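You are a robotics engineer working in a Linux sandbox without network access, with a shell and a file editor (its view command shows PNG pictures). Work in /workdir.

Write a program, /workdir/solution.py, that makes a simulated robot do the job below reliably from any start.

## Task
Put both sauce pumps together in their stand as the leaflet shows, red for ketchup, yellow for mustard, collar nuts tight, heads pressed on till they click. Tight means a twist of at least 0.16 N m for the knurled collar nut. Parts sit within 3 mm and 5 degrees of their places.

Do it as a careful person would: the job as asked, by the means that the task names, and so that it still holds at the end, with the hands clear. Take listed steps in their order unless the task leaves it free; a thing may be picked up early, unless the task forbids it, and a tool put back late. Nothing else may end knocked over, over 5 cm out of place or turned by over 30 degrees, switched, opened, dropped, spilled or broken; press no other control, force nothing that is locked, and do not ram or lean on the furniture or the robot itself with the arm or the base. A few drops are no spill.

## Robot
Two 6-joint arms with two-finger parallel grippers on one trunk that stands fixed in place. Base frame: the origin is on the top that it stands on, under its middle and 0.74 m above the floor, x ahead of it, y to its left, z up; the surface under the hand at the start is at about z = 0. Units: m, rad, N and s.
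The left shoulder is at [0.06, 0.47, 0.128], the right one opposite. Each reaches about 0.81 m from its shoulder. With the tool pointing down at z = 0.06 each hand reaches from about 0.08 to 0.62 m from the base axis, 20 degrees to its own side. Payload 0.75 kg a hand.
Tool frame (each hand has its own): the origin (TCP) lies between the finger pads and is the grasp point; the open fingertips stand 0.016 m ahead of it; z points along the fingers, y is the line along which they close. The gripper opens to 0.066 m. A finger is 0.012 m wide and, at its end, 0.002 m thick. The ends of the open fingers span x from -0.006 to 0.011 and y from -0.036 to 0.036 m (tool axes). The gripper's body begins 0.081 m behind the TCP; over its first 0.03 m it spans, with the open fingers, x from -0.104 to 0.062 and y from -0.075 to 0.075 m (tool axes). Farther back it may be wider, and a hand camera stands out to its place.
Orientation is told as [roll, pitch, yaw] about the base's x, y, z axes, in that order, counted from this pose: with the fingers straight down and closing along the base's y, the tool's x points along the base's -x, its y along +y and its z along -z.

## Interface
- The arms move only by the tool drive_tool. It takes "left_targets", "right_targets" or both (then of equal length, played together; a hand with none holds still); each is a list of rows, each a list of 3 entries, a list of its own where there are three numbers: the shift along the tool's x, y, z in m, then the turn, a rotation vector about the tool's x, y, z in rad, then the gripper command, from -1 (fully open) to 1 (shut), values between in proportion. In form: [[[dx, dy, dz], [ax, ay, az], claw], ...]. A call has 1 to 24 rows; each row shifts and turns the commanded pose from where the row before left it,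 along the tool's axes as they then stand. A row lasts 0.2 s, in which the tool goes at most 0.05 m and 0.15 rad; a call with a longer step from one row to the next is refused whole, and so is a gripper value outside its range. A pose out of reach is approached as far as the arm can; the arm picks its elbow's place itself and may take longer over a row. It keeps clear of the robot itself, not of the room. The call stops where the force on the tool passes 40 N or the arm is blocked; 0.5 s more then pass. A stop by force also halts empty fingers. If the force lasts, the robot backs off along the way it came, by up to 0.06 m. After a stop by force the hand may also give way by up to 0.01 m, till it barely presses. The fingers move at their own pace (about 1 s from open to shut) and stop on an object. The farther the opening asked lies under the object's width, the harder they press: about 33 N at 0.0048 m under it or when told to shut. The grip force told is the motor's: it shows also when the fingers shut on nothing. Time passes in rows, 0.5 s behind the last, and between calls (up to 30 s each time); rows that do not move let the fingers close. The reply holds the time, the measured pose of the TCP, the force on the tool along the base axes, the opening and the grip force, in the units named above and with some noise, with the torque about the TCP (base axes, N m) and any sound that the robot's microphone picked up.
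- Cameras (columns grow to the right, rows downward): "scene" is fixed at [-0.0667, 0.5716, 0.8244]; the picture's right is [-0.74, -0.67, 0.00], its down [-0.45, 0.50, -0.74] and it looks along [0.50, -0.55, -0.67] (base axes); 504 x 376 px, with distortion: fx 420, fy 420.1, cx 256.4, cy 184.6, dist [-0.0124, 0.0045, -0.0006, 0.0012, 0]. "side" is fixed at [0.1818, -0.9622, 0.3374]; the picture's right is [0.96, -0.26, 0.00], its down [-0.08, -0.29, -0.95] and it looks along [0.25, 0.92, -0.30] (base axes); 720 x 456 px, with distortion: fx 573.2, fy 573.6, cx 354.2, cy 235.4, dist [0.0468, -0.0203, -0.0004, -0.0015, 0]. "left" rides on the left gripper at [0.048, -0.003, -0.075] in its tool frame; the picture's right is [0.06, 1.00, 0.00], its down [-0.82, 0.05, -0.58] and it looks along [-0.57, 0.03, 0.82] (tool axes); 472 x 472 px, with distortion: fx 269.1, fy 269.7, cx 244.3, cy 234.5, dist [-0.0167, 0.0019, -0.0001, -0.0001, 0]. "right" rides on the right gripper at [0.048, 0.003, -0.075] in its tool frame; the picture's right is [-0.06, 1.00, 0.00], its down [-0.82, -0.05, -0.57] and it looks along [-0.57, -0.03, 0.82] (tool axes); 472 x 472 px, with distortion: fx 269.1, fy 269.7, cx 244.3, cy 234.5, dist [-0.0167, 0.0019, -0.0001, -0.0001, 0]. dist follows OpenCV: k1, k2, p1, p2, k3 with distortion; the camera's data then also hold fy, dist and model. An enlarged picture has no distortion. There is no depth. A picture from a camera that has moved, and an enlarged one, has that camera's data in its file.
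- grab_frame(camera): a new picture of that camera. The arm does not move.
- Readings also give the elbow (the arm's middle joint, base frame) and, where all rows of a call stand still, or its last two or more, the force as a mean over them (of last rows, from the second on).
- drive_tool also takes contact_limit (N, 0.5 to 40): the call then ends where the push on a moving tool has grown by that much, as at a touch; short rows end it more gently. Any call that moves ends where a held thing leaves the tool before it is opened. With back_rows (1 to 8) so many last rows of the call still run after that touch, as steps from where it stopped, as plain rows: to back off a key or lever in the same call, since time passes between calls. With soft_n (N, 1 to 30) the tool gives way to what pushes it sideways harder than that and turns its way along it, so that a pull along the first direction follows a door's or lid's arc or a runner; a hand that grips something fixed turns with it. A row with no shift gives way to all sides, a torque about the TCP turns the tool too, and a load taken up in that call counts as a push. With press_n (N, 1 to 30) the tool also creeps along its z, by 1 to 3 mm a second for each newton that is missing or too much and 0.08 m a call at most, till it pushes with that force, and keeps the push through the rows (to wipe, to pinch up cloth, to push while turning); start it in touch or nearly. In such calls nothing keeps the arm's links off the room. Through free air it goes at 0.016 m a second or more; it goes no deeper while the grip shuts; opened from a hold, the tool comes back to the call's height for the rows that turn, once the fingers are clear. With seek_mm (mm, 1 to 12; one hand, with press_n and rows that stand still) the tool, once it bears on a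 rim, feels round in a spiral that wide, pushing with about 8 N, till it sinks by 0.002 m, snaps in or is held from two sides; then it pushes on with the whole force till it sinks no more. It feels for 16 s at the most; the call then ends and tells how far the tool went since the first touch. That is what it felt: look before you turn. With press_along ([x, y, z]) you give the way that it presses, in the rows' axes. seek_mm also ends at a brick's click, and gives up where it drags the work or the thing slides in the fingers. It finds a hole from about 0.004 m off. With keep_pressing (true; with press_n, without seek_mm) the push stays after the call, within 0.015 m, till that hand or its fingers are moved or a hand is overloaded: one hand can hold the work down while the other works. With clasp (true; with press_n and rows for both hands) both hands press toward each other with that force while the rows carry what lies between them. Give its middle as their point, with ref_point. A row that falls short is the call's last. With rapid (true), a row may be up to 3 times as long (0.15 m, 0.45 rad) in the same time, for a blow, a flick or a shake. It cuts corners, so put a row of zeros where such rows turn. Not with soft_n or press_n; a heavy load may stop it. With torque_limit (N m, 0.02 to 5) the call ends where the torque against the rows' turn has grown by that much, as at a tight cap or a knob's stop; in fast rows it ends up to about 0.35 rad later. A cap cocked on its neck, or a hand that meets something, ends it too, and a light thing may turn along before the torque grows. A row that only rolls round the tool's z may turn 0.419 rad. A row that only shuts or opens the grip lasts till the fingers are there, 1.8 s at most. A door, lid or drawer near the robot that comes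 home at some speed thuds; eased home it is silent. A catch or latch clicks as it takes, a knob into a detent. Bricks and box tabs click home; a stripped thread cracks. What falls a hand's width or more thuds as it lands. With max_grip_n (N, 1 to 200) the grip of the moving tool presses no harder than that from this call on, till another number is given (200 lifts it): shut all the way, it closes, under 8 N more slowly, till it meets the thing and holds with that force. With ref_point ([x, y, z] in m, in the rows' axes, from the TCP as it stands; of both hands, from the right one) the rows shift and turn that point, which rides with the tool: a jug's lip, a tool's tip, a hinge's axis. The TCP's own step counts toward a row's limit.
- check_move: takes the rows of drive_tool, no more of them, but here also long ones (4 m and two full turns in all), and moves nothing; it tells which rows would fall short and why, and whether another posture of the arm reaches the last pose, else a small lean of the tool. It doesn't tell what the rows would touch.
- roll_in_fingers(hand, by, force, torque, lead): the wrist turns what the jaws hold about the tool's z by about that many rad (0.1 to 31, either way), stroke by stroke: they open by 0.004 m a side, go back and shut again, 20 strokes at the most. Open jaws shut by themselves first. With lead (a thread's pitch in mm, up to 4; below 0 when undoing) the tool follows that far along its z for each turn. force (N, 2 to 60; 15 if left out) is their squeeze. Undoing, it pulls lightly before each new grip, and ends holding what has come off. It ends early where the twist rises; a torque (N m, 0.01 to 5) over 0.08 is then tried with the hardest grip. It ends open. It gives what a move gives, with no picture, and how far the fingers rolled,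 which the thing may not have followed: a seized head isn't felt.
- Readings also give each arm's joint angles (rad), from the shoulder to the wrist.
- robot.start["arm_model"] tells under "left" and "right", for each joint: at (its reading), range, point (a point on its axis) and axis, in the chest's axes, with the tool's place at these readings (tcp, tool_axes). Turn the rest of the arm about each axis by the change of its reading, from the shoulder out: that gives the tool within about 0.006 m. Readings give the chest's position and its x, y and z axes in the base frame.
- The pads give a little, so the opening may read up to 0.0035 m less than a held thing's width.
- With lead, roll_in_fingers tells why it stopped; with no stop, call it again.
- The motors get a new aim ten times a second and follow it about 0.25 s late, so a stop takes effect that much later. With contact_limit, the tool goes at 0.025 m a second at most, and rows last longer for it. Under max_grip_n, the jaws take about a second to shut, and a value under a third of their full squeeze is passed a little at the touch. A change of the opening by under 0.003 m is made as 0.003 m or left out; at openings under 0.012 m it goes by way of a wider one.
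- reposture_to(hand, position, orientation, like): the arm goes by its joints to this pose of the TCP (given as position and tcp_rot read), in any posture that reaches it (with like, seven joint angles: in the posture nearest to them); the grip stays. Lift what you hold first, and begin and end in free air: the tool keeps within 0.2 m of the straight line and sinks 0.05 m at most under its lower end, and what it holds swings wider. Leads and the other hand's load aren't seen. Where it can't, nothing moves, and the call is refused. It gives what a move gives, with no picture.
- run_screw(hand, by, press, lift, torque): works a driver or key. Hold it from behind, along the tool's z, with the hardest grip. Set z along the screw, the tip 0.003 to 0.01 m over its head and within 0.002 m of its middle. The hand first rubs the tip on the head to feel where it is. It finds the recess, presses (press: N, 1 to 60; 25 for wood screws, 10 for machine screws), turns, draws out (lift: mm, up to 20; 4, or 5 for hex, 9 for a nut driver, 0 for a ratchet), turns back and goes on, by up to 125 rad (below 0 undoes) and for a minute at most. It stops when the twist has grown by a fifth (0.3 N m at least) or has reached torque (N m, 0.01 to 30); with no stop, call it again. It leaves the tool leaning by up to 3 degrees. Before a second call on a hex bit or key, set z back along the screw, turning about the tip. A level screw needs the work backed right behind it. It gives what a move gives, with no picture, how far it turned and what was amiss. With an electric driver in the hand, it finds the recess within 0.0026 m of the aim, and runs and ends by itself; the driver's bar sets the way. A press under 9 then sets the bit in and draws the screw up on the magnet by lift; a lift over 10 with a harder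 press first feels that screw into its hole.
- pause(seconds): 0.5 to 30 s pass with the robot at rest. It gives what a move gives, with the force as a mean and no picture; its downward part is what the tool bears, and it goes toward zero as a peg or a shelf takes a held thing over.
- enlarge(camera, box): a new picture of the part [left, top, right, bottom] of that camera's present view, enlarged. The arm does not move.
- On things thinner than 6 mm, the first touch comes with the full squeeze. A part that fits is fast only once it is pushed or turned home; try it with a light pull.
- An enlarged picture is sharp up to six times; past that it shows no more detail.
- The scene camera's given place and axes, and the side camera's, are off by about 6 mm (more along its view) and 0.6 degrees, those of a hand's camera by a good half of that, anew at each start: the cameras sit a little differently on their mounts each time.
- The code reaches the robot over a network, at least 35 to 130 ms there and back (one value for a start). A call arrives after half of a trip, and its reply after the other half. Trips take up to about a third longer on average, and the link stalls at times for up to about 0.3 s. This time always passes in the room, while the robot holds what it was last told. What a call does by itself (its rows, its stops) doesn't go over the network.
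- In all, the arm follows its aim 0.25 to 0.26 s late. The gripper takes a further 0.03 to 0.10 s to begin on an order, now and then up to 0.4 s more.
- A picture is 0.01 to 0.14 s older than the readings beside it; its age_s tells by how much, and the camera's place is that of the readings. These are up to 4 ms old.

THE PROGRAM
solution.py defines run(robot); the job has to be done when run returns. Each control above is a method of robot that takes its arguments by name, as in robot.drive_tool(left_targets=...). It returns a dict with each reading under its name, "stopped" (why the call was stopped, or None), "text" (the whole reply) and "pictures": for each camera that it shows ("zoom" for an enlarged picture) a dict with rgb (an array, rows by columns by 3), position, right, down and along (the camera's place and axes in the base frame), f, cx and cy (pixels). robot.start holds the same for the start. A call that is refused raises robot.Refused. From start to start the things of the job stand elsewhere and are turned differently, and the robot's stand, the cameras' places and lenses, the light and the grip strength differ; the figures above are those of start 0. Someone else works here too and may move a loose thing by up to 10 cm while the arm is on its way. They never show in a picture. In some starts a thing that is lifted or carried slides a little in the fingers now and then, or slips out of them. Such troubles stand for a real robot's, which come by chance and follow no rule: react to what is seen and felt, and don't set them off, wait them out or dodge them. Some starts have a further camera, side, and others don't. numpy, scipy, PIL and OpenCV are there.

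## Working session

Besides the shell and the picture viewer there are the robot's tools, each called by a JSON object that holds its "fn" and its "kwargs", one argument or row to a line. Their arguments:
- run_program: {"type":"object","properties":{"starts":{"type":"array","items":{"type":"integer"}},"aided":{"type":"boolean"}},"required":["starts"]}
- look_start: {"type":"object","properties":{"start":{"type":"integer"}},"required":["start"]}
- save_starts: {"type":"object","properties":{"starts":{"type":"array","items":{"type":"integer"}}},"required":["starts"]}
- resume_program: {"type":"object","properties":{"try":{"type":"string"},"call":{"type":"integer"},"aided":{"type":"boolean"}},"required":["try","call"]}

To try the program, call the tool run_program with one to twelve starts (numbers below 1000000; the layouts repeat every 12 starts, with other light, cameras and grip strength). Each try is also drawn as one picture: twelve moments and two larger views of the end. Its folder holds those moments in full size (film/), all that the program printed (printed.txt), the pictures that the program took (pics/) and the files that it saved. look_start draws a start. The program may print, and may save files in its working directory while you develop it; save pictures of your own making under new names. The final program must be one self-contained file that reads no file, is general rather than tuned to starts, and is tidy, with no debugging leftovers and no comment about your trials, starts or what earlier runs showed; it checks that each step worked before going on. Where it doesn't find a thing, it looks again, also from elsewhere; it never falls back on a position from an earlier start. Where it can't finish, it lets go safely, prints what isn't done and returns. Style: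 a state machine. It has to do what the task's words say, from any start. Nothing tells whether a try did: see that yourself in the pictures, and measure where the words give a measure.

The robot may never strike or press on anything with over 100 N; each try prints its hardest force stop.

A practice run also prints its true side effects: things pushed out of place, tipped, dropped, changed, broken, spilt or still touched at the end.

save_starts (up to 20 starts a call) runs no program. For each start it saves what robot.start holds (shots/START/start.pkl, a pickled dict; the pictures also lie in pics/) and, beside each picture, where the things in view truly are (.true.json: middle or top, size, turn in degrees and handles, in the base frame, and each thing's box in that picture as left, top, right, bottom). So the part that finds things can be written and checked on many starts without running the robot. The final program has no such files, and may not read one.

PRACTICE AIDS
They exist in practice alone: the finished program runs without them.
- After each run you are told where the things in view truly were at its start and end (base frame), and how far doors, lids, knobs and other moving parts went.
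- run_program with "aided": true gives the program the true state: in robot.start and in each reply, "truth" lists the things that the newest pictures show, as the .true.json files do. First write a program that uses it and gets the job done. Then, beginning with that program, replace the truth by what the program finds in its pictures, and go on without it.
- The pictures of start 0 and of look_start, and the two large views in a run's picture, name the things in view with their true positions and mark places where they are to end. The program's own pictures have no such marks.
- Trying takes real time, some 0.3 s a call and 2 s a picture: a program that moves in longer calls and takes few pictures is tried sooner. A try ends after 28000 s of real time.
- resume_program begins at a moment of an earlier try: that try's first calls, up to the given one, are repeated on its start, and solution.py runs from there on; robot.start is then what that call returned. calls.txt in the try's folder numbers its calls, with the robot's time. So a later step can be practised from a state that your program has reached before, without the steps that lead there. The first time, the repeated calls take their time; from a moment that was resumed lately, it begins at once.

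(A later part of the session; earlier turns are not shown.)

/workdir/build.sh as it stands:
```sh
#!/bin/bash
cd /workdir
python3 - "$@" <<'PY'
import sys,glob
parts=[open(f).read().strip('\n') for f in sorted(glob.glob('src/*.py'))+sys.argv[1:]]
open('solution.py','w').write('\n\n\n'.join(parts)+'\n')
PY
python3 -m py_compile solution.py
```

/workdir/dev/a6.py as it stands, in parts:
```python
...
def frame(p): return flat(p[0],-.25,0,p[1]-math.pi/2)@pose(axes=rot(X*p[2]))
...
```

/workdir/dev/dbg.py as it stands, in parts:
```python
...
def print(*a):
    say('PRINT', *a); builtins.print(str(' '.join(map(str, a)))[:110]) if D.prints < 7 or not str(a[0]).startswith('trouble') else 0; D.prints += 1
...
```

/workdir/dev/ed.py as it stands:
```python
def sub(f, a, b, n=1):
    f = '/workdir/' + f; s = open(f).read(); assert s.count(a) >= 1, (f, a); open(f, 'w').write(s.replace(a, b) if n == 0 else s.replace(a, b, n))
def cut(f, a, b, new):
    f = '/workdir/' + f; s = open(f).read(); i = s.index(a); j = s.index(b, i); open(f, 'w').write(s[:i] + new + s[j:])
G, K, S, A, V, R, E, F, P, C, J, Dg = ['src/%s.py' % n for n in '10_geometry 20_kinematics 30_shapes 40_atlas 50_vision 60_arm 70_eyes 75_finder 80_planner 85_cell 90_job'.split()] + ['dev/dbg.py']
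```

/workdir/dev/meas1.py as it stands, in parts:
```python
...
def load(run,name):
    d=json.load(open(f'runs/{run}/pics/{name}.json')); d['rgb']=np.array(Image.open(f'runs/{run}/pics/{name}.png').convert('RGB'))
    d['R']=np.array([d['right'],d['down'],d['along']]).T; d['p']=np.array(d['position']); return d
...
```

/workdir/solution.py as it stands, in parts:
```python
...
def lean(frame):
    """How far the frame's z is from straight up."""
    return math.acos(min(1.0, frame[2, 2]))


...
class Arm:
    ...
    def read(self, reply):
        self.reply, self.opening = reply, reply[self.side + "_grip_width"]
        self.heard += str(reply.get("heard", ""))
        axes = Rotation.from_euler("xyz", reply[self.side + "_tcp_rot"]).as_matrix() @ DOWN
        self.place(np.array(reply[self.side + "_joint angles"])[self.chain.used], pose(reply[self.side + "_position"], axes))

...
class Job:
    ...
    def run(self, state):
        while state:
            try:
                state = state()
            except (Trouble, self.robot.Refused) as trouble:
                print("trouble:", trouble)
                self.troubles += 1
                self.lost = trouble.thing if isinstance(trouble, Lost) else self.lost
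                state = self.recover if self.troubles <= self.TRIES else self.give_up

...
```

```bash
cd /workdir && cat src/80*; cmp solution.py bak/sol_042_tidy.py && echo same; grep -nE "truth|pickle|open\(|import " solution.py; python3 -m pyflakes solution.py 2>&1 | head
```

```text
# ---------------------------------------------------------------- choosing grips and ways

class Handling(NamedTuple):
    """How one kind of part is held (mm, N, degrees)."""
    tips: float      # height of the fingertips on it
    top: float
    width: float
    squeeze: float
    steepest: int    # most lean of the fingers


class Seat(NamedTuple):
    """Where one kind of part goes (mm, degrees)."""
    base: str        # what it ends in
    height: float    # and how high in that
    short: float     # how much higher it may stay
    give: float      # how sure that height is
    play: float
    sway: float      # how far it may lean there
    gates: list      # on its way: what it is lined up with, the height on that at which the two meet, and its halts over that


HANDLING = {
    "jar": Handling(tips=52, top=80, width=3, squeeze=30, steepest=30),
    "lid": Handling(tips=13, top=27, width=36, squeeze=20, steepest=30),
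    "barrel": Handling(tips=97, top=104, width=28, squeeze=25, steepest=60),
    "ball": Handling(tips=-3, top=7, width=14, squeeze=10, steepest=60),
    "spring": Handling(tips=38, top=56, width=19.5, squeeze=10, steepest=60),
    "piston": Handling(tips=58, top=88, width=11.6, squeeze=20, steepest=60),
    "nut": Handling(tips=7, top=26, width=46, squeeze=20, steepest=50),
    "head": Handling(tips=6, top=24, width=31.5, squeeze=25, steepest=50),
}
SEATS = {
    "jar": Seat("stand", BAY_FLOOR, short=3, give=0.3, play=0.8, sway=0.3, gates=[("stand", 41, (12, 3, -6, -32.5))]),
    "lid": Seat("jar", 73, short=2.5, give=0.3, play=1.0, sway=0.4, gates=[("jar", 78.5, (12, 3, -5.5))]),
    "barrel": Seat("lid", -63, short=3, give=0.3, play=0.8, sway=0.5, gates=[("lid", 27, (12, 3, -6, -90))]),
    "ball": Seat("barrel", 10.5, short=4, give=0.3, play=0.1, sway=0, gates=[("barrel", 104, (18, 9))]),
    "spring": Seat("barrel", 4.5, short=12, give=0.3, play=0.1, sway=0, gates=[("barrel", 104, (12, 3, -7, -35))]),
    "piston": Seat("barrel", 60.5, short=4, give=1, play=0.3, sway=1.5, gates=[("barrel", 104, (12, 3, -6, -43.5))]),
    "nut": Seat("lid", 27, short=1.7, give=1, play=0.8, sway=1.5, gates=[("piston", 65, (33, 3, -16)), ("barrel", 93, (4, -3))]),
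    "head": Seat("piston", 80.2, short=3.8, give=2.5, play=0.3, sway=3, gates=[("piston", 88, (12, 3, -5.5))]),
}
# Tilts (degrees) from which a squat part, let go on the table, comes to stand or to lie on its side.
STANDING = {"nut": [0, 28], "head": [0, 28, -28]}
LYING = {"head": [95, -95, 120, -120]}
PAD, TIP, POINT = np.array([(2, 0, 10), (2.5, 0, 13.4), (2.8, 0, 16)]) * MM
CRUISE = 0.13


class Halt(NamedTuple):
    """A point of a part's way down: upright, so high over a mouth on a guide, or on the table (None)."""
    guide: Thing
    mouth: np.ndarray
    height: float

    def at(self, higher=0.0):
        """The part's pose there."""
        rise = Z * (self.height + higher)
        if self.guide is None:
            return shifted(self.mouth, rise)
        square = self.guide if self.guide.kind == "jar" else self.guide.lineage()[0]
        return pose((self.guide.pose @ self.mouth)[:3, 3], square.pose[:3, :3]) @ pose(rise)


def wide(part):
    """The opening with which the fingers go round a part; a fallen one may lie close to other things."""
    return min(Arm.OPEN, (HANDLING[part.kind].width + (10 if part.fallen and part.kind != "jar" else 20)) * MM)


def hover(kind):
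    """How far above its grip the hand waits and looks."""
    return max(HANDLING[kind].top - HANDLING[kind].tips + 18, 35) * MM


def access(kind, frame):
    """From which side the fingers come to a part at frame: from above; to a fallen jar through its mouth, and from less far."""
    return 0.7 * frame[:3, 2] if kind == "jar" and lean(frame) > 10 * DEG else Z


def toppled(kind, frame):
    """Whether a part at frame has to be stood up before it can be set in."""
    return kind not in ("jar", "lid", "ball") and lean(frame) > 30 * DEG


@functools.cache
def grips(kind, any_side=False):
    """Tool poses in the part's frame: those for setting it in, or those from any side, a squat part also by its ends.

    A jar is held by a wall; steeply leaning fingers fit in only near rim and corner."""
    handling = HANDLING[kind]
    slants = [(tilt, Z * handling.tips) for tilt in range(0, handling.steepest + 1, 10)]
    if any_side:
        shares = (0.3, 0.5, 0.72) if handling.top > 50 else (0.5,)
        slants = [(tilt, Z * (handling.top * share - 8)) for tilt in range(-180, 180, 5) for share in shares]
    if kind == "jar":
        holds = [(rot(Z * k * 90 * DEG) @ Y * 36, (k + flip) * 90 * DEG) for k in range(4) for flip in (0, 2)]
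        slants += [(tilt, X * along + Z * 62) for tilt, along in ((40, 2), (50, 12), (60, 22), (-40, -12), (-50, -22))]
    else:
        holds = [(0 * Z, k * 15 * DEG) for k in range(24) if kind != "head" or abs(k % 12 - 6) <= 3 + any_side]
    poses = []
    for (tilt, tips), (wall, azimuth) in itertools.product(slants, holds):
        axes = tool_axes(azimuth, tilt * DEG)
        pad = wall + rot(Z * azimuth) @ tips + Z * 6 * abs(axes[2]).sum()
        poses.append(pose(-axes @ TIP if kind == "ball" else pad * MM - axes @ PAD, axes))
    for angle, side in grid(range(0, 360, 10), (-90, 90)) * DEG if any_side and handling.top < 50 else []:
        poses.append(pose(Z * handling.top / 2 * MM, rot(Z * angle) @ rot(X * side)) @ pose(-PAD))
    return np.array(poses)


def alike(kind, in_tool):
    """The part's poses in the tool that can't be told from this one."""
    if kind == "ball":
        return [pose(in_tool[:3, 3], grip[:3, :3].T) for grip in grips(kind)]
    return [in_tool @ flat(yaw=2 * math.pi * k / SHAPES[kind].turns) for k in range(SHAPES[kind].turns)]


def gap(points, boxes):
    """The least distance from these points to these boxes, up to 5 cm; below zero inside."""
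    points = points[((points > boxes[:, 0].min(0) - 0.05) & (points < boxes[:, 1].max(0) + 0.05)).all(1)]
    return float((abs(points[:, None] - boxes.mean(1)) - (boxes[:, 1] - boxes[:, 0]) / 2).max(2).min(initial=0.05))


def gap_to_line(points, start, end):
    along = np.clip((points - start) @ (end - start) / norm(end - start) ** 2, 0, 1)
    return float(np.linalg.norm(points - start - along[:, None] * (end - start), axis=1).min(initial=1))


def post(centre, *tiers):
    """Points round an upright post, given as tiers of radius and top."""
    tops = [0] + [top for _, top in tiers]
    return np.concatenate([circle(int(radius / 0.003)) * radius + (*centre[:2], z)
                           for (radius, top), low in zip(tiers, tops) for z in steps(low, top, 0.02)])


class Space:
    """What a hand, and the part that it carries, must keep clear of."""

    def __init__(self, cloud, opening, part=None, in_tool=None):
        self.cloud, self.tall = cloud, cloud[cloud[:, 2] > 0.1]
        self.bodies = [(np.eye(4), hand_boxes(opening))]
        if part:
            self.bodies.append((in_tool, part.shape.bounds()))
        self.standards = [(CRUISE, 0.03)] * (part is None) + [(0.0, 0.025), (0.0, 0.012), (0.0, 0.004)]
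        self.corners = np.concatenate([apply(frame, grid(*box.T)) for frame, boxes in self.bodies for box in boxes])

    def height(self, tool):
        return float(apply(tool, self.corners)[:, 2].min())

    def gap(self, tool):
        return min([self.height(tool)] + [gap(apply(inv(tool @ frame), self.cloud), boxes) for frame, boxes in self.bodies])

    def forearm_gap(self, arm, joints):
        return gap_to_line(self.tall, *arm.chain.links(joints + arm.bend(joints))[1][[2, 4]]) - 0.045

    def cost(self, arm, tool, rise, side=Z, wedge=False):
        """How awkward it is to come straight to this tool pose from so far off on that side.

        With wedge, a fingertip may as a last resort be eased in between things that nearly touch."""
        cost = 0.0
        for height in (rise, 0.0):
            joints = arm.joints_for(shifted(tool, side * height))
            if joints is None:
                return math.inf
            cost += (max(0, arm.chain.stretch(joints) - 0.92) / 0.04) ** 2 + 0.1 * joints[5] ** 2 + 0.3 * joints[3] ** 2
        least = min([self.forearm_gap(arm, joints)] + [self.gap(shifted(tool, side * z)) for z in steps(0, rise, 0.025)])
        if least > 0.5 * MM:
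            return cost + (max(0, 0.012 - least) / 0.005) ** 2
        return cost + 15 + 2 * (least / MM) ** 2 if wedge and least > -4 * MM and self.height(tool) > -1 * MM else math.inf

    def passable(self, arm, start, end, ends, cruise, margin):
        """Whether the line between these joints keeps clear and high, the more so the farther from the way's ends."""
        count = 2 + int(abs((end - start) * (0.6, 0.6, 0.45, 0.3, 0.3, 0.15)).sum() / 0.02)
        for share in sorted(np.linspace(0, 1, count), key=lambda s: abs(s - 0.5)):
            joints = start + (end - start) * share
            tool = arm.tool_at(joints)
            aside = [(between(tool, at), least, height) for at, least, height in ends]
            clear = min([margin] + [least + 0.3 * norm(step * (1, 1, 1, 0.1, 0.1, 0.1)) for step, least, _ in aside])
            high = min([cruise] + [height + 1.5 * max(norm(step[:2]) - 0.03, 0) for step, _, height in aside])
            if self.height(tool) < high or self.gap(tool) < clear or self.forearm_gap(arm, joints) < min(clear, 0):
                return False
        return True

    def route(self, arm, goal):
        """Joint readings that lead to goal clear of everything; an empty hand keeps over all loose things if it can."""
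        start, end = arm.joints, arm.joints_for(goal)
        if end is None:
            raise NoWay(f"the {arm.side} arm can't reach there")
        ends = [(at, self.gap(at) - 2 * MM, self.height(at) - 5 * MM) for at in (arm.pose, goal)]
        random = np.random.default_rng(0)

        def stops(near):
            for _ in range(120):
                lift, back, side = random.uniform(0, 1, 3) * (0.25, 0.25, 0.2) * random.uniform(0.3, 1, 3)
                tool = arm.tool_at(near + ((start + end) / 2 - near) * random.uniform(0, 1) ** 2)
                inward = unit((arm.chain.shoulder - tool[:3, 3]) * (1, 1, 0))
                stop = arm.joints_for(shifted(tool, Z * lift + inward * back + np.cross(Z, inward) * side * random.uniform(-1, 1)))
                if stop is not None:
                    yield stop

        def length(way):
            return sum(norm(there - here) for here, there in zip([start, *way], way))

        def free(here, there):
            key = id(here), id(there), cruise, margin
            if key not in tested:
                tested[key] = self.passable(arm, here, there, ends, cruise, margin)
            return tested[key]

        early, late, tested = list(stops(start)), list(stops(end)), {}
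        ways = [[end]] + [[stop, end] for stop in early + late] + [[a, b, end] for a in early[:40] for b in late[:40]]
        ways.sort(key=lambda way: length(way) + 0.3 * len(way))
        for cruise, margin in self.standards:
            for way in ways:
                legs = list(zip([start, *way], way))
                if all(free(*leg) for leg in [legs[0], legs[-1], *legs[1:-1]]):
                    return way
        raise NoWay(f"no clear way for the {arm.side} arm")


class Planner:
    """Chooses arm and grip for a part and, where no arm can well take it all the way, a place in between."""

    DETOUR = 12.0

    def __init__(self, cell, part, whim=0):
        """With some whim the choice differs from try to try."""
        self.cell, self.part, self.kind, self.known = cell, part, part.kind, {}
        self.whim, self.random = whim, np.random.default_rng(whim)
        self.space = Space(cell.cloud(part), wide(part))

    def cost(self, arm, tool, rise, side=Z, wedge=False):
        if tool[2, 2] > -0.45:
            return math.inf
        key = arm, rise, *np.round(tool[:3], 4).ravel()
            slant = math.acos(np.clip(-tool[2, 2], -1, 1)) / (30 * DEG if self.kind == "ball" else 15 * DEG)
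            self.known[key] = 0.5 * slant ** 2 + self.space.cost(arm, tool, rise, side, wedge) + self.random.uniform(0, self.whim)

    def bring(self, arm, in_tool, way):
        """The cost of taking the part down this way, and the pose in the tool to reckon with for that."""
        goal = way[-1].at()
        rise = round(way[0].at(0.01)[2, 3] - goal[2, 3], 3)
        return min(((self.cost(arm, goal @ inv(held), rise), held) for held in alike(self.kind, in_tool)), key=first)

    def takes(self, start):
        """Cost, arm and grip for each way to take the part with nothing else between the fingers.

        They best close level, with the camera's sight free."""
        near = self.space.cloud[np.linalg.norm(self.space.cloud - start[:3, 3], axis=1) < 0.15]
        knuckles = hand_boxes(HANDLING[self.kind].width * MM)[4:2 * len(FINGER_SLABS)]
        tools = start @ grips(self.kind, toppled(self.kind, start))
        for tool in tools[(abs(tools[:, 2, 1]) < 0.6) & (tools[:, 2, 2] < -0.45)]:
            tool = shifted(tool, Z * np.clip(1 * MM - self.space.height(tool), 0, 4 * MM))
            for arm in self.cell.arms if gap(apply(inv(tool), near), knuckles) > -1 * MM else []:
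                blind = gap_to_line(near, *apply(tool, [0 * Z, arm.camera.mount[:3, 3]])) < 7 * MM
                cost = self.cost(arm, tool, hover(self.kind), access(self.kind, start), self.part.fallen)
                yield cost + (tool[2, 1] / 0.12) ** 2 + 4 * blind, arm, inv(start) @ tool

    def direct(self, takes, way):
        """Cost, arm, grip and way for the best move with one of these takes."""
        best = math.inf, None, None, way
        for cost, arm, grip in sorted(takes, key=first):
            if cost < best[0]:
                best = min(best, (cost + self.bring(arm, inv(grip), way)[0], arm, grip, way), key=first)
        return best

    def spots(self, count, tilts=(0,)):
        """Ways down to so many free places on the table that the arms reach well, with the part at these tilts (degrees)."""
        def ease(spot):
            tools = [(arm, pose(spot + Z * 0.08, tool_axes(heading(spot - arm.chain.shoulder)))) for arm in self.cell.arms]
            return sum(min(self.cost(arm, tool, 0.05), 10) for arm, tool in tools) + 0.1 / room(spot)

        def room(spot):
            return min(np.linalg.norm((self.space.cloud - spot)[:, :2], axis=1).min() - radius, 0.07)

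        def centred(stance):
            cloud = apply(stance, shape.cloud)
            return shifted(stance, (cloud.min(0) + cloud.max(0)) * (-0.5, -0.5, 0))

        shape, square, chosen = self.part.shape, heading(self.cell.stand.pose[:3, 0]), []
        stances = [flat(yaw=square + k * 60 * DEG) @ centred(shape.stance(Y * tilt * DEG)) for tilt in tilts for k in range(6 if tilt else 1)]
        radius = np.linalg.norm(apply(stances[0], shape.cloud)[:, :2], axis=1).max()
        for spot in sorted((spot for spot in self.cell.table if room(spot) > 0.012), key=ease):
            if len(chosen) < count and all(norm(spot - other) > 0.045 for other in chosen):
                chosen.append(spot)
        return [[Halt(None, shifted(stance, spot), height) for height in (0.01, 0.0)] for spot in chosen for stance in stances]

    def plan(self, way, relay):
        """Arm, grip and way down for the part's next move; with relay, it may be set down in between.

        A toppled part is first stood on the table, if need be after it has been laid down another way."""
        lying, takes = toppled(self.kind, self.part.pose), list(self.takes(self.part.pose))
        goals = self.spots(6, STANDING.get(self.kind, [0]))[:26] if lying else [way]
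        options = [self.direct(takes, goal) for goal in goals] or [(math.inf,)]
        for spot in self.spots(4, LYING.get(self.kind, [90]) if lying else [0])[:48] if relay else []:
            best = min(options, key=first)[0]
            if best < self.DETOUR * (4 if lying else 1):
                break
            cost, *move = self.direct(takes, spot)
            again = list(self.takes(spot[-1].at())) if self.DETOUR + cost < best else []
            onward = min([self.direct(again, goal)[0] for goal in goals] + [10 * self.DETOUR] * lying)
            options.append((self.DETOUR + cost + onward, *move))
        cost, *move = min(options, key=first)
        if cost == math.inf:
            raise Trouble(f"no arm can move {self.part}")
        return move

    def put_down(self, arm):
        """A way down to the table for the part as this arm holds it, upright if it can."""
        for tilt in STANDING.get(self.kind, [0]) + [90]:
            for spot in self.spots(30, [tilt]):
                if self.bring(arm, self.part.local, spot)[0] < 3 * self.DETOUR:
                    return spot
        raise Trouble(f"no place to put {self.part} down")

    def from_above(self, axis, point, tilts):
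        """Arm and tool pose (in the part's frame) that have this point of the tool on the part's axis."""
        poses = [pose(axis - axes @ point, axes) for tilt in tilts for axes in (tool_axes(k * 15 * DEG, tilt) for k in range(24))]
        cost, arm, grip = min(((self.cost(arm, self.part.pose @ grip, 0.03), arm, grip)
                               for arm in self.cell.arms for grip in poses), key=first)
        if cost == math.inf:
            raise Trouble(f"no arm reaches {self.part} from above")
        return arm, grip
same
8:import contextlib
9:import functools
10:import itertools
11:import math
12:from typing import NamedTuple
14:import cv2
15:import numpy as np
16:from scipy.spatial.transform import Rotation
python3.13: No module named pyflakes
```

```bash
cd /workdir && python3 - <<'E'
exec(open('dev/ed.py').read())
sub(G,'return math.acos(min(1.0, frame[2, 2]))','return math.acos(np.clip(frame[2, 2], -1, 1))')
sub(J,'except (Trouble, self.robot.Refused) as trouble:','except (Trouble, self.robot.Refused, np.linalg.LinAlgError) as trouble:')
E
./build.sh && grep -n "acos\|sqrt(1" solution.py | cut -c1-170; python3 - <<'E'
import ast,re
src=open('/workdir/solution.py').read(); t=ast.parse(src)
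names={n.name for n in ast.walk(t) if isinstance(n,(ast.FunctionDef,ast.ClassDef))}|{n.id for n in ast.walk(t) if isinstance(n,ast.Name) and n.id.isupper()}
print('unused:',[n for n in names if len(re.findall(r'\b'+n+r'\b',src))<2 and not n.startswith('__')])
print(max(map(len,src.split('\n'))))
E
timeout 500 python3 dev/dry.py 3 2>&1 | tail -3; cp solution.py bak/sol_043_tidy.py; rm -rf bak/src_043; cp -r src bak/src_043
```

```text
122:    return math.acos(np.clip(frame[2, 2], -1, 1))
127:    return rot(unit(np.cross(Z, direction)) * math.acos(unit(direction)[2]))
178:        upper = rise + math.acos((a * a + c * c - b * b) / (2 * a * c))
179:        fore = rise - math.acos((b * b + c * c - a * a) / (2 * b * c))
293:            side = np.cross(axis, unit(sight)) * math.sqrt(1 - near * near)
301:            points.append(centre + radius * (near * sight + math.sqrt(1 - near * near) * spokes))
1675:            slant = math.acos(np.clip(-tool[2, 2], -1, 1)) / (30 * DEG if self.kind == "ball" else 15 * DEG)
unused: []
142
both pumps are put together
3 cpu 66 rows 1759 rjar:L0 yjar:R0 rlid:L0 ylid:R0 rbar:L0 ybar:R0 rbal:L0 ybal:R0 rspr:L0 yspr:R0 rpis:L0 ypis:R0 rnut:L0 (L0) ynut:R0 (R0) rhea:L0 yhea:R0
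   witnesses {'si+ri': 44, 'si+le': 41, 'si+sc': 2, 'le+si': 3} [array([-0.5, -0.2,  1.5,  0.4,  2.1, -2.2]), array([-0.5, -0.2,  1.5,  0.4,  2.1, -2.2])]
```

{"fn": "run_program", "kwargs": {
  "starts": [59,60,61,62,63,64]
}}

```text
start 59: the program ran to its end; ended at 1591 s after 1331 calls; force stops 0; side effects: none; picture: runs/043_start59/film.png
truly, at the start (base frame, m): pump stand middle [0.347, -0.139, 0.021], turned -87.0 degrees; sauce jar middle [0.482, -0.051, 0.04], turned -88.0 degrees; jar lid middle [0.24, 0.043, 0.014], turned -99.0 degrees; pump barrel middle [0.477, 0.198, 0.057], turned -92.0 degrees; valve ball middle [0.473, 0.058, 0.022], turned -92.0 degrees; pump spring middle [0.475, 0.148, 0.033], turned -92.0 degrees; red piston middle [0.474, 0.102, 0.049], turned -92.0 degrees; sauce jar middle [0.402, -0.315, 0.04], turned -81.0 degrees; jar lid middle [0.135, -0.294, 0.014], turned -71.0 degrees; pump barrel middle [0.492, -0.352, 0.057], turned -96.0 degrees; valve ball middle [0.506, -0.212, 0.022], turned -96.0 degrees; pump spring middle [0.497, -0.302, 0.033], turned -96.0 degrees; yellow piston middle [0.501, -0.256, 0.049], turned -96.0 degrees; knurled collar nut middle [0.397, 0.124, 0.013], turned -102.0 degrees; red pump head middle [0.172, 0.137, 0.012], turned -104.0 degrees; knurled collar nut middle [0.368, -0.466, 0.013], turned -96.0 degrees
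truly, at the end (base frame, m): pump stand middle [0.347, -0.139, 0.021], turned -87.0 degrees; sauce jar middle [0.354, -0.083, 0.049], turned -88.0 degrees; jar lid middle [0.354, -0.082, 0.096], turned -87.0 degrees; pump barrel middle [0.355, -0.083, 0.071], turned -115.0 degrees; valve ball middle [0.355, -0.083, 0.029], turned -134.0 degrees; pump spring middle [0.355, -0.082, 0.051], turned -88.0 degrees; red piston middle [0.355, -0.083, 0.123], turned -117.0 degrees; sauce jar middle [0.36, -0.195, 0.049], turned -88.0 degrees; jar lid middle [0.36, -0.195, 0.096], turned -89.0 degrees; pump barrel middle [0.36, -0.195, 0.071], turned -60.0 degrees; pump spring middle [0.361, -0.195, 0.051], turned -147.0 degrees; yellow piston middle [0.36, -0.194, 0.123], turned -88.0 degrees; knurled collar nut middle [0.354, -0.082, 0.114], turned -152.0 degrees; red pump head middle [0.333, -0.084, 0.167], turned -87.0 degrees; knurled collar nut middle [0.36, -0.195, 0.114], turned -94.0 degrees; yellow pump head middle [0.338, -0.195, 0.166], turned -87.0 degrees
trouble: the red pump's lid is not where it was
both pumps are put together

start 60: the program ran to its end; ended at 1645 s after 1155 calls; force stops 0; side effects: none; picture: runs/043_start60/film.png
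truly, at the start (base frame, m): pump stand middle [0.375, -0.144, 0.021], turned -85.0 degrees; sauce jar middle [0.378, 0.032, 0.04], turned -84.0 degrees; jar lid middle [0.213, 0.03, 0.014], turned -100.0 degrees; pump barrel middle [0.508, 0.196, 0.057], turned -85.0 degrees; valve ball middle [0.52, 0.056, 0.022], turned -85.0 degrees; pump spring middle [0.512, 0.146, 0.033], turned -85.0 degrees; red piston middle [0.516, 0.1, 0.049], turned -85.0 degrees; sauce jar middle [0.391, -0.323, 0.04], turned -77.0 degrees; jar lid middle [0.191, -0.341, 0.014], turned -76.0 degrees; pump barrel middle [0.502, -0.486, 0.057], turned -89.0 degrees; valve ball middle [0.498, -0.346, 0.022], turned -89.0 degrees; pump spring middle [0.501, -0.436, 0.033], turned -89.0 degrees; yellow piston middle [0.5, -0.39, 0.049], turned -89.0 degrees; knurled collar nut middle [0.366, 0.139, 0.013], turned -64.0 degrees; red pump head middle [0.2, 0.165, 0.012], turned -80.0 degrees; knurled collar nut middle [0.365, -0.489, 0.013], turned -108.0 degrees
truly, at the end (base frame, m): pump stand middle [0.387, -0.142, 0.021], turned -79.0 degrees; sauce jar middle [0.386, -0.086, 0.049], turned -80.0 degrees; jar lid middle [0.385, -0.087, 0.096], turned -79.0 degrees; pump barrel middle [0.385, -0.087, 0.071], turned -108.0 degrees; valve ball middle [0.385, -0.087, 0.029], turned -168.0 degrees; pump spring middle [0.384, -0.087, 0.051], turned -86.0 degrees; red piston middle [0.515, 0.1, 0.049], turned -85.0 degrees; sauce jar middle [0.408, -0.195, 0.049], turned -79.0 degrees; jar lid middle [0.408, -0.194, 0.096], turned -79.0 degrees; pump barrel middle [0.408, -0.194, 0.071], turned -19.0 degrees; pump spring middle [0.409, -0.194, 0.051], turned 16.0 degrees; yellow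 piston middle [0.498, -0.39, 0.049], turned -89.0 degrees; knurled collar nut middle [0.366, 0.139, 0.013], turned -64.0 degrees; red pump head middle [0.2, 0.165, 0.012], turned -80.0 degrees; knurled collar nut middle [0.365, -0.489, 0.013], turned -108.0 degrees; yellow pump head middle [0.253, -0.495, 0.012], turned -88.0 degrees
trouble: the yellow pump's jar is not where it was
trouble: the yellow pump's spring is not where it was
trouble: the yellow pump's spring is not where it was
trouble: the yellow pump's spring is not where it was
trouble: the yellow pump's spring is not where it was
trouble: the yellow pump's spring is not where it was
trouble: the yellow pump's spring is not where it was
trouble: the yellow pump's spring is not where it was
trouble: the yellow pump's spring is not where it was
trouble: the yellow pump's spring is not where it was
trouble: the yellow pump's spring is not where it was
not done: set in yellow spring, set in red piston, set in yellow piston, set in red nut, tighten red nut, set in yellow nut, tighten yellow nut, set in red head, press on red head, set in yellow head, press on yellow head

start 61: the program ran to its end; ended at 1096 s after 1539 calls; force stops 0; side effects: none; picture: runs/043_start61/film.png
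truly, at the start (base frame, m): pump stand middle [0.403, -0.186, 0.021], turned -73.0 degrees; sauce jar middle [0.368, 0.013, 0.04], turned -92.0 degrees; jar lid middle [0.21, -0.014, 0.014], turned -93.0 degrees; pump barrel middle [0.479, 0.161, 0.057], turned -79.0 degrees; valve ball middle [0.507, 0.024, 0.022], turned -79.0 degrees; pump spring middle [0.489, 0.112, 0.033], turned -79.0 degrees; red piston middle [0.498, 0.067, 0.049], turned -79.0 degrees; sauce jar middle [0.396, -0.389, 0.04], turned -73.0 degrees; jar lid middle [0.233, -0.291, 0.014], turned -67.0 degrees; pump barrel middle [0.559, -0.531, 0.057], turned -68.0 degrees; valve ball middle [0.506, -0.401, 0.022], turned -68.0 degrees; pump spring middle [0.54, -0.485, 0.033], turned -68.0 degrees; yellow piston middle [0.523, -0.442, 0.049], turned -68.0 degrees; knurled collar nut middle [0.359, 0.106, 0.013], turned -79.0 degrees; red pump head middle [0.241, 0.131, 0.012], turned -60.0 degrees; knurled collar nut middle [0.428, -0.523, 0.013], turned -104.0 degrees
truly, at the end (base frame, m): pump stand middle [0.403, -0.186, 0.021], turned -73.0 degrees; sauce jar middle [0.396, -0.129, 0.049], turned -162.0 degrees; jar lid middle [0.219, 0.025, 0.014], turned 107.0 degrees; pump barrel middle [0.479, 0.161, 0.057], turned -79.0 degrees; valve ball middle [0.507, 0.024, 0.022], turned -79.0 degrees; pump spring middle [0.489, 0.112, 0.033], turned -79.0 degrees; red piston middle [0.498, 0.067, 0.049], turned -79.0 degrees; sauce jar middle [0.429, -0.238, 0.049], turned -72.0 degrees; jar lid middle [0.233, -0.291, 0.014], turned -67.0 degrees; pump barrel middle [0.559, -0.531, 0.057], turned -68.0 degrees; valve ball middle [0.506, -0.401, 0.022], turned -68.0 degrees; pump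 spring middle [0.54, -0.485, 0.033], turned -68.0 degrees; yellow piston middle [0.523, -0.442, 0.049], turned -68.0 degrees; knurled collar nut middle [0.359, 0.106, 0.013], turned -79.0 degrees; red pump head middle [0.241, 0.131, 0.012], turned -60.0 degrees; knurled collar nut middle [0.428, -0.523, 0.013], turned -104.0 degrees
trouble: the red pump's lid catches on its way in
trouble: the red pump's lid catches on its way in
trouble: the red pump's lid catches on its way in
trouble: the red pump's lid catches on its way in
trouble: the red pump's lid catches on its way in
trouble: the red pump's lid catches on its way in
trouble: the red pump's lid catches on its way in
trouble: the red pump's lid catches on its way in
trouble: the red pump's lid catches on its way in
trouble: the red pump's lid catches on its way in
trouble: the red pump's lid catches on its way in
trouble: the red pump's lid catches on its way in
trouble: the red pump's lid catches on its way in
not done: set in red lid, set in yellow lid, set in red barrel, set in yellow barrel, set in red ball, set in yellow ball, set in red spring, set in yellow spring, set in red piston, set in yellow piston, set in red nut, tighten red nut, set in yellow nut, tighten yellow nut, set in red head, press on red head, set in yellow head, press on yellow head

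start 62: the program ran to its end; ended at 1647 s after 1262 calls; force stops 0; side effects: none; picture: runs/043_start62/film.png
truly, at the start (base frame, m): pump stand middle [0.329, -0.189, 0.021], turned -109.0 degrees; sauce jar middle [0.325, 0.005, 0.04], turned -97.0 degrees; jar lid middle [0.139, -0.062, 0.014], turned -93.0 degrees; pump barrel middle [0.418, 0.129, 0.057], turned -72.0 degrees; valve ball middle [0.462, -0.004, 0.022], turned -72.0 degrees; pump spring middle [0.434, 0.081, 0.033], turned -72.0 degrees; red piston middle [0.448, 0.038, 0.049], turned -72.0 degrees; sauce jar middle [0.369, -0.379, 0.04], turned -78.0 degrees; jar lid middle [0.156, -0.292, 0.014], turned -75.0 degrees; pump barrel middle [0.481, -0.534, 0.057], turned -93.0 degrees; valve ball middle [0.489, -0.394, 0.022], turned -93.0 degrees; pump spring middle [0.484, -0.484, 0.033], turned -93.0 degrees; yellow piston middle [0.486, -0.438, 0.049], turned -93.0 degrees; knurled collar nut middle [0.33, 0.138, 0.013], turned -78.0 degrees; red pump head middle [0.116, 0.062, 0.012], turned -112.0 degrees; knurled collar nut middle [0.329, -0.554, 0.013], turned -111.0 degrees
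truly, at the end (base frame, m): pump stand middle [0.33, -0.187, 0.021], turned -109.0 degrees; sauce jar middle [0.357, -0.138, 0.049], turned -109.0 degrees; jar lid middle [0.357, -0.138, 0.096], turned -108.0 degrees; pump barrel middle [0.358, -0.138, 0.071], turned -79.0 degrees; valve ball middle [0.358, -0.138, 0.029], turned -72.0 degrees; pump spring middle [0.359, -0.137, 0.051], turned -102.0 degrees; red piston middle [0.358, -0.138, 0.123], turned -85.0 degrees; sauce jar middle [0.321, -0.243, 0.049], turned -20.0 degrees; jar lid middle [0.322, -0.243, 0.096], turned -109.0 degrees; pump barrel middle [0.322, -0.243, 0.071], turned -49.0 degrees; valve ball middle [0.322, -0.243, 0.029], turned -19.0 degrees; pump spring middle [0.322, -0.243, 0.051], turned 28.0 degrees; yellow piston middle [0.322, -0.242, 0.123], turned -51.0 degrees; knurled collar nut middle [0.357, -0.138, 0.114], turned -139.0 degrees; red pump head middle [0.338, -0.131, 0.166], turned -109.0 degrees; knurled collar nut middle [0.322, -0.243, 0.114], turned -94.0 degrees
trouble: the red pump's head is not where it was
both pumps are put together

start 63: the program ran to its end; ended at 1519 s after 1297 calls; force stops 0; side effects: none; picture: runs/043_start63/film.png
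truly, at the start (base frame, m): pump stand middle [0.163, -0.008, 0.021], turned -68.0 degrees; sauce jar middle [0.12, 0.179, 0.04], turned -97.0 degrees; jar lid middle [-0.083, 0.132, 0.014], turned -108.0 degrees; pump barrel middle [0.218, 0.309, 0.057], turned -84.0 degrees; valve ball middle [0.232, 0.169, 0.022], turned -84.0 degrees; pump spring middle [0.223, 0.259, 0.033], turned -84.0 degrees; red piston middle [0.227, 0.213, 0.049], turned -84.0 degrees; sauce jar middle [0.125, -0.217, 0.04], turned -96.0 degrees; jar lid middle [-0.005, -0.213, 0.014], turned -113.0 degrees; pump barrel middle [0.241, -0.342, 0.057], turned -84.0 degrees; valve ball middle [0.226, -0.203, 0.022], turned -84.0 degrees; pump spring middle [0.236, -0.293, 0.033], turned -84.0 degrees; yellow piston middle [0.231, -0.247, 0.049], turned -84.0 degrees; knurled collar nut middle [0.12, 0.279, 0.013], turned -66.0 degrees; red pump head middle [-0.051, 0.258, 0.012], turned -58.0 degrees; knurled collar nut middle [0.153, -0.336, 0.013], turned -74.0 degrees
truly, at the end (base frame, m): pump stand middle [0.163, -0.008, 0.021], turned -68.0 degrees; sauce jar middle [0.15, 0.047, 0.049], turned -68.0 degrees; jar lid middle [0.15, 0.046, 0.096], turned -68.0 degrees; pump barrel middle [0.15, 0.046, 0.071], turned -128.0 degrees; valve ball middle [0.15, 0.046, 0.029], turned -132.0 degrees; pump spring middle [0.149, 0.045, 0.051], turned -89.0 degrees; red piston middle [0.149, 0.045, 0.123], turned -99.0 degrees; sauce jar middle [0.192, -0.056, 0.049], turned -68.0 degrees; jar lid middle [0.192, -0.056, 0.096], turned -157.0 degrees; pump barrel middle [0.192, -0.056, 0.071], turned -40.0 degrees; valve ball middle [0.192, -0.056, 0.029], turned -55.0 degrees; pump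 spring middle [0.193, -0.056, 0.051], turned -119.0 degrees; yellow piston middle [0.192, -0.055, 0.123], turned -68.0 degrees; knurled collar nut middle [0.15, 0.046, 0.114], turned -82.0 degrees; red pump head middle [0.129, 0.037, 0.166], turned -70.0 degrees; knurled collar nut middle [0.192, -0.056, 0.114], turned -20.0 degrees
both pumps are put together

start 64: the program ran to its end; ended at 1399 s after 1153 calls; force stops 0; side effects: none; picture: runs/043_start64/film.png
truly, at the start (base frame, m): pump stand middle [0.302, -0.199, 0.021], turned -77.0 degrees; sauce jar middle [0.343, -0.02, 0.04], turned -92.0 degrees; jar lid middle [0.213, 0.011, 0.014], turned -96.0 degrees; pump barrel middle [0.454, 0.135, 0.057], turned -80.0 degrees; valve ball middle [0.479, -0.003, 0.022], turned -80.0 degrees; pump spring middle [0.463, 0.086, 0.033], turned -80.0 degrees; red piston middle [0.471, 0.041, 0.049], turned -80.0 degrees; sauce jar middle [0.354, -0.405, 0.04], turned -115.0 degrees; jar lid middle [0.235, -0.409, 0.014], turned -92.0 degrees; pump barrel middle [0.472, -0.544, 0.057], turned -79.0 degrees; valve ball middle [0.446, -0.406, 0.022], turned -79.0 degrees; pump spring middle [0.463, -0.494, 0.033], turned -79.0 degrees; yellow piston middle [0.455, -0.449, 0.049], turned -79.0 degrees; knurled collar nut middle [0.332, 0.11, 0.013], turned -103.0 degrees; red pump head middle [0.224, 0.122, 0.012], turned -72.0 degrees; knurled collar nut middle [0.343, -0.536, 0.013], turned -111.0 degrees
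truly, at the end (base frame, m): pump stand middle [0.302, -0.199, 0.021], turned -77.0 degrees; sauce jar middle [0.299, -0.142, 0.049], turned -78.0 degrees; jar lid middle [0.299, -0.142, 0.096], turned -78.0 degrees; pump barrel middle [0.299, -0.141, 0.071], turned -119.0 degrees; valve ball middle [0.299, -0.141, 0.029], turned 33.0 degrees; pump spring middle [0.299, -0.142, 0.051], turned -124.0 degrees; red piston middle [0.299, -0.141, 0.123], turned -88.0 degrees; sauce jar middle [0.324, -0.251, 0.049], turned -78.0 degrees; jar lid middle [0.325, -0.251, 0.096], turned -78.0 degrees; pump barrel middle [0.325, -0.25, 0.071], turned -19.0 degrees; valve ball middle [0.325, -0.25, 0.029], turned 3.0 degrees; pump spring middle [0.325, -0.251, 0.051], turned 1.0 degrees; yellow piston middle [0.325, -0.251, 0.123], turned -44.0 degrees; knurled collar nut middle [0.299, -0.142, 0.114], turned -146.0 degrees; red pump head middle [0.278, -0.146, 0.166], turned -77.0 degrees; knurled collar nut middle [0.325, -0.251, 0.114], turned -58.0 degrees
trouble: the yellow pump's head sits askew
both pumps are put together
```

```bash
cd /workdir; ls runs/043_start60 runs/043_start61; ls runs/043_start60/pics | wc -l; ls runs/043_start60/pics | tail -5; ls runs/043_start61/pics | wc -l; head -5 runs/043_start60/calls.txt; ls runs/043_start60/pics | head -8
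```

```text
runs/043_start60:
calls.txt
film
film.png
pics
printed.txt
solution.py

runs/043_start61:
calls.txt
film
film.png
pics
printed.txt
solution.py
1208
994_zoom.png
996_zoom.json
996_zoom.png
998_zoom.json
998_zoom.png
1676
1 1.9 s drive_tool
2 5.1 s drive_tool
3 5.2 s enlarge
4 8.0 s drive_tool
5 8.1 s enlarge
000_left.json
000_left.png
000_right.json
000_right.png
000_scene.json
000_scene.png
000_side.json
000_side.png
```

View /workdir/runs/043_start60/film.png

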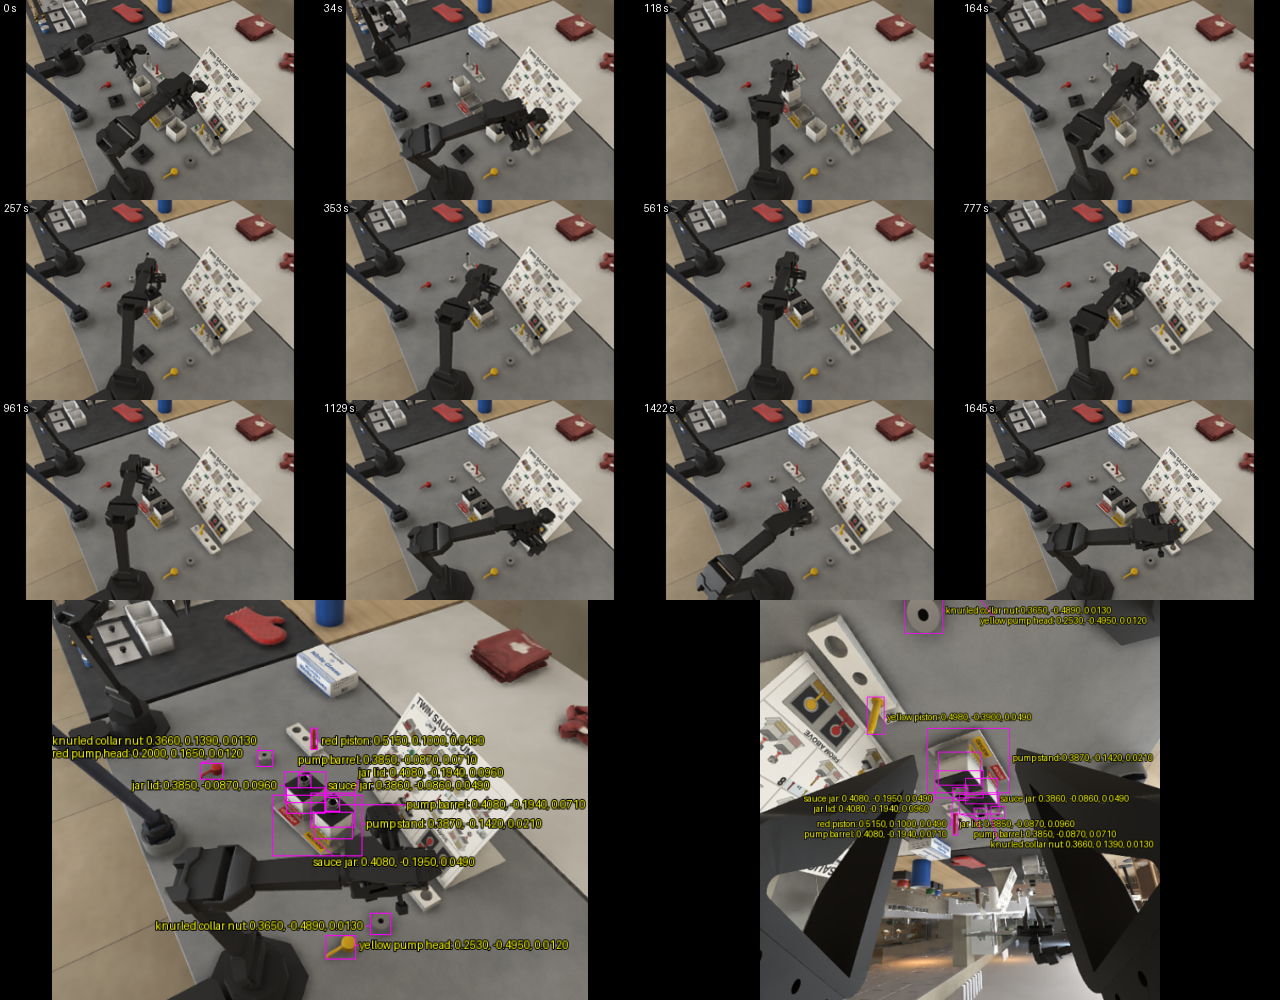

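View /workdir/runs/043_start61/film.png

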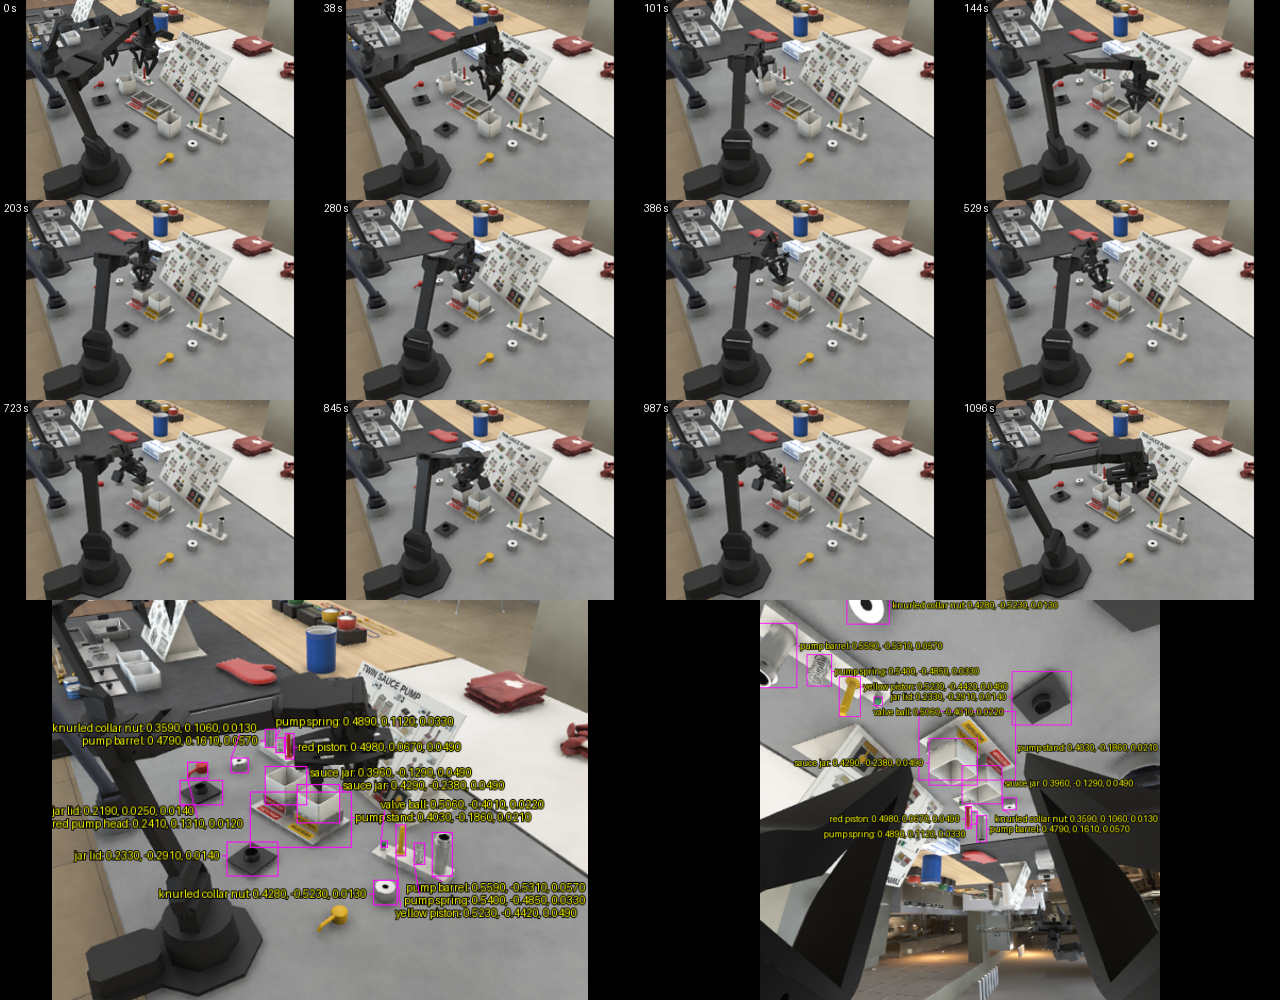

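```bash
cd /workdir && cat runs/043_start60/pics/996_zoom.json; echo; cat > dev/lp.py <<'E'
# lp.py RUN from to -> list pictures with camera, zoom, position
import sys,json,os
run,a,b=sys.argv[1],int(sys.argv[2]),int(sys.argv[3])
T={int(l.split()[0]):l.split()[1] for l in open(f'runs/{run}/calls.txt') if l[0].isdigit()}
for c in range(a,b):
    f=f'runs/{run}/pics/{c:03d}_zoom.json'
    if os.path.exists(f):
        j=json.load(open(f)); print(c,T.get(c),j.get('camera',j.get('of','')),'f%.0f'%j['f'],[round(v*1e3) for v in j['position']],end=' | ')
E
python3 - <<'E'
import json,glob
for l in open('/workdir/runs/043_start60/calls.txt'):
    c,t=l.split()[:2]
    if int(c)%50==0: print(c,t,end='; ')
E
```

```text
{"position": [0.3936, -0.1879, 0.3293], "right": [-0.8751, 0.4835, -0.0199], "down": [0.2716, 0.525, 0.8066], "along": [0.4004, 0.7004, -0.5908], "f": 263.0, "cx": 244.3, "cy": 234.3, "age_s": 0.048}
50 111.2; 100 154.9; 150 198.5; 200 243.6; 250 288.2; 300 321.0; 350 368.3; 400 408.9; 450 469.3; 500 511.8; 550 565.5; 600 624.4; 650 666.4; 700 730.5; 750 781.2; 800 882.0; 850 965.4; 900 1061.8; 950 1162.4; 1000 1326.2; 1050 1432.9; 1100 1516.5; 1150 1634.0; 
```

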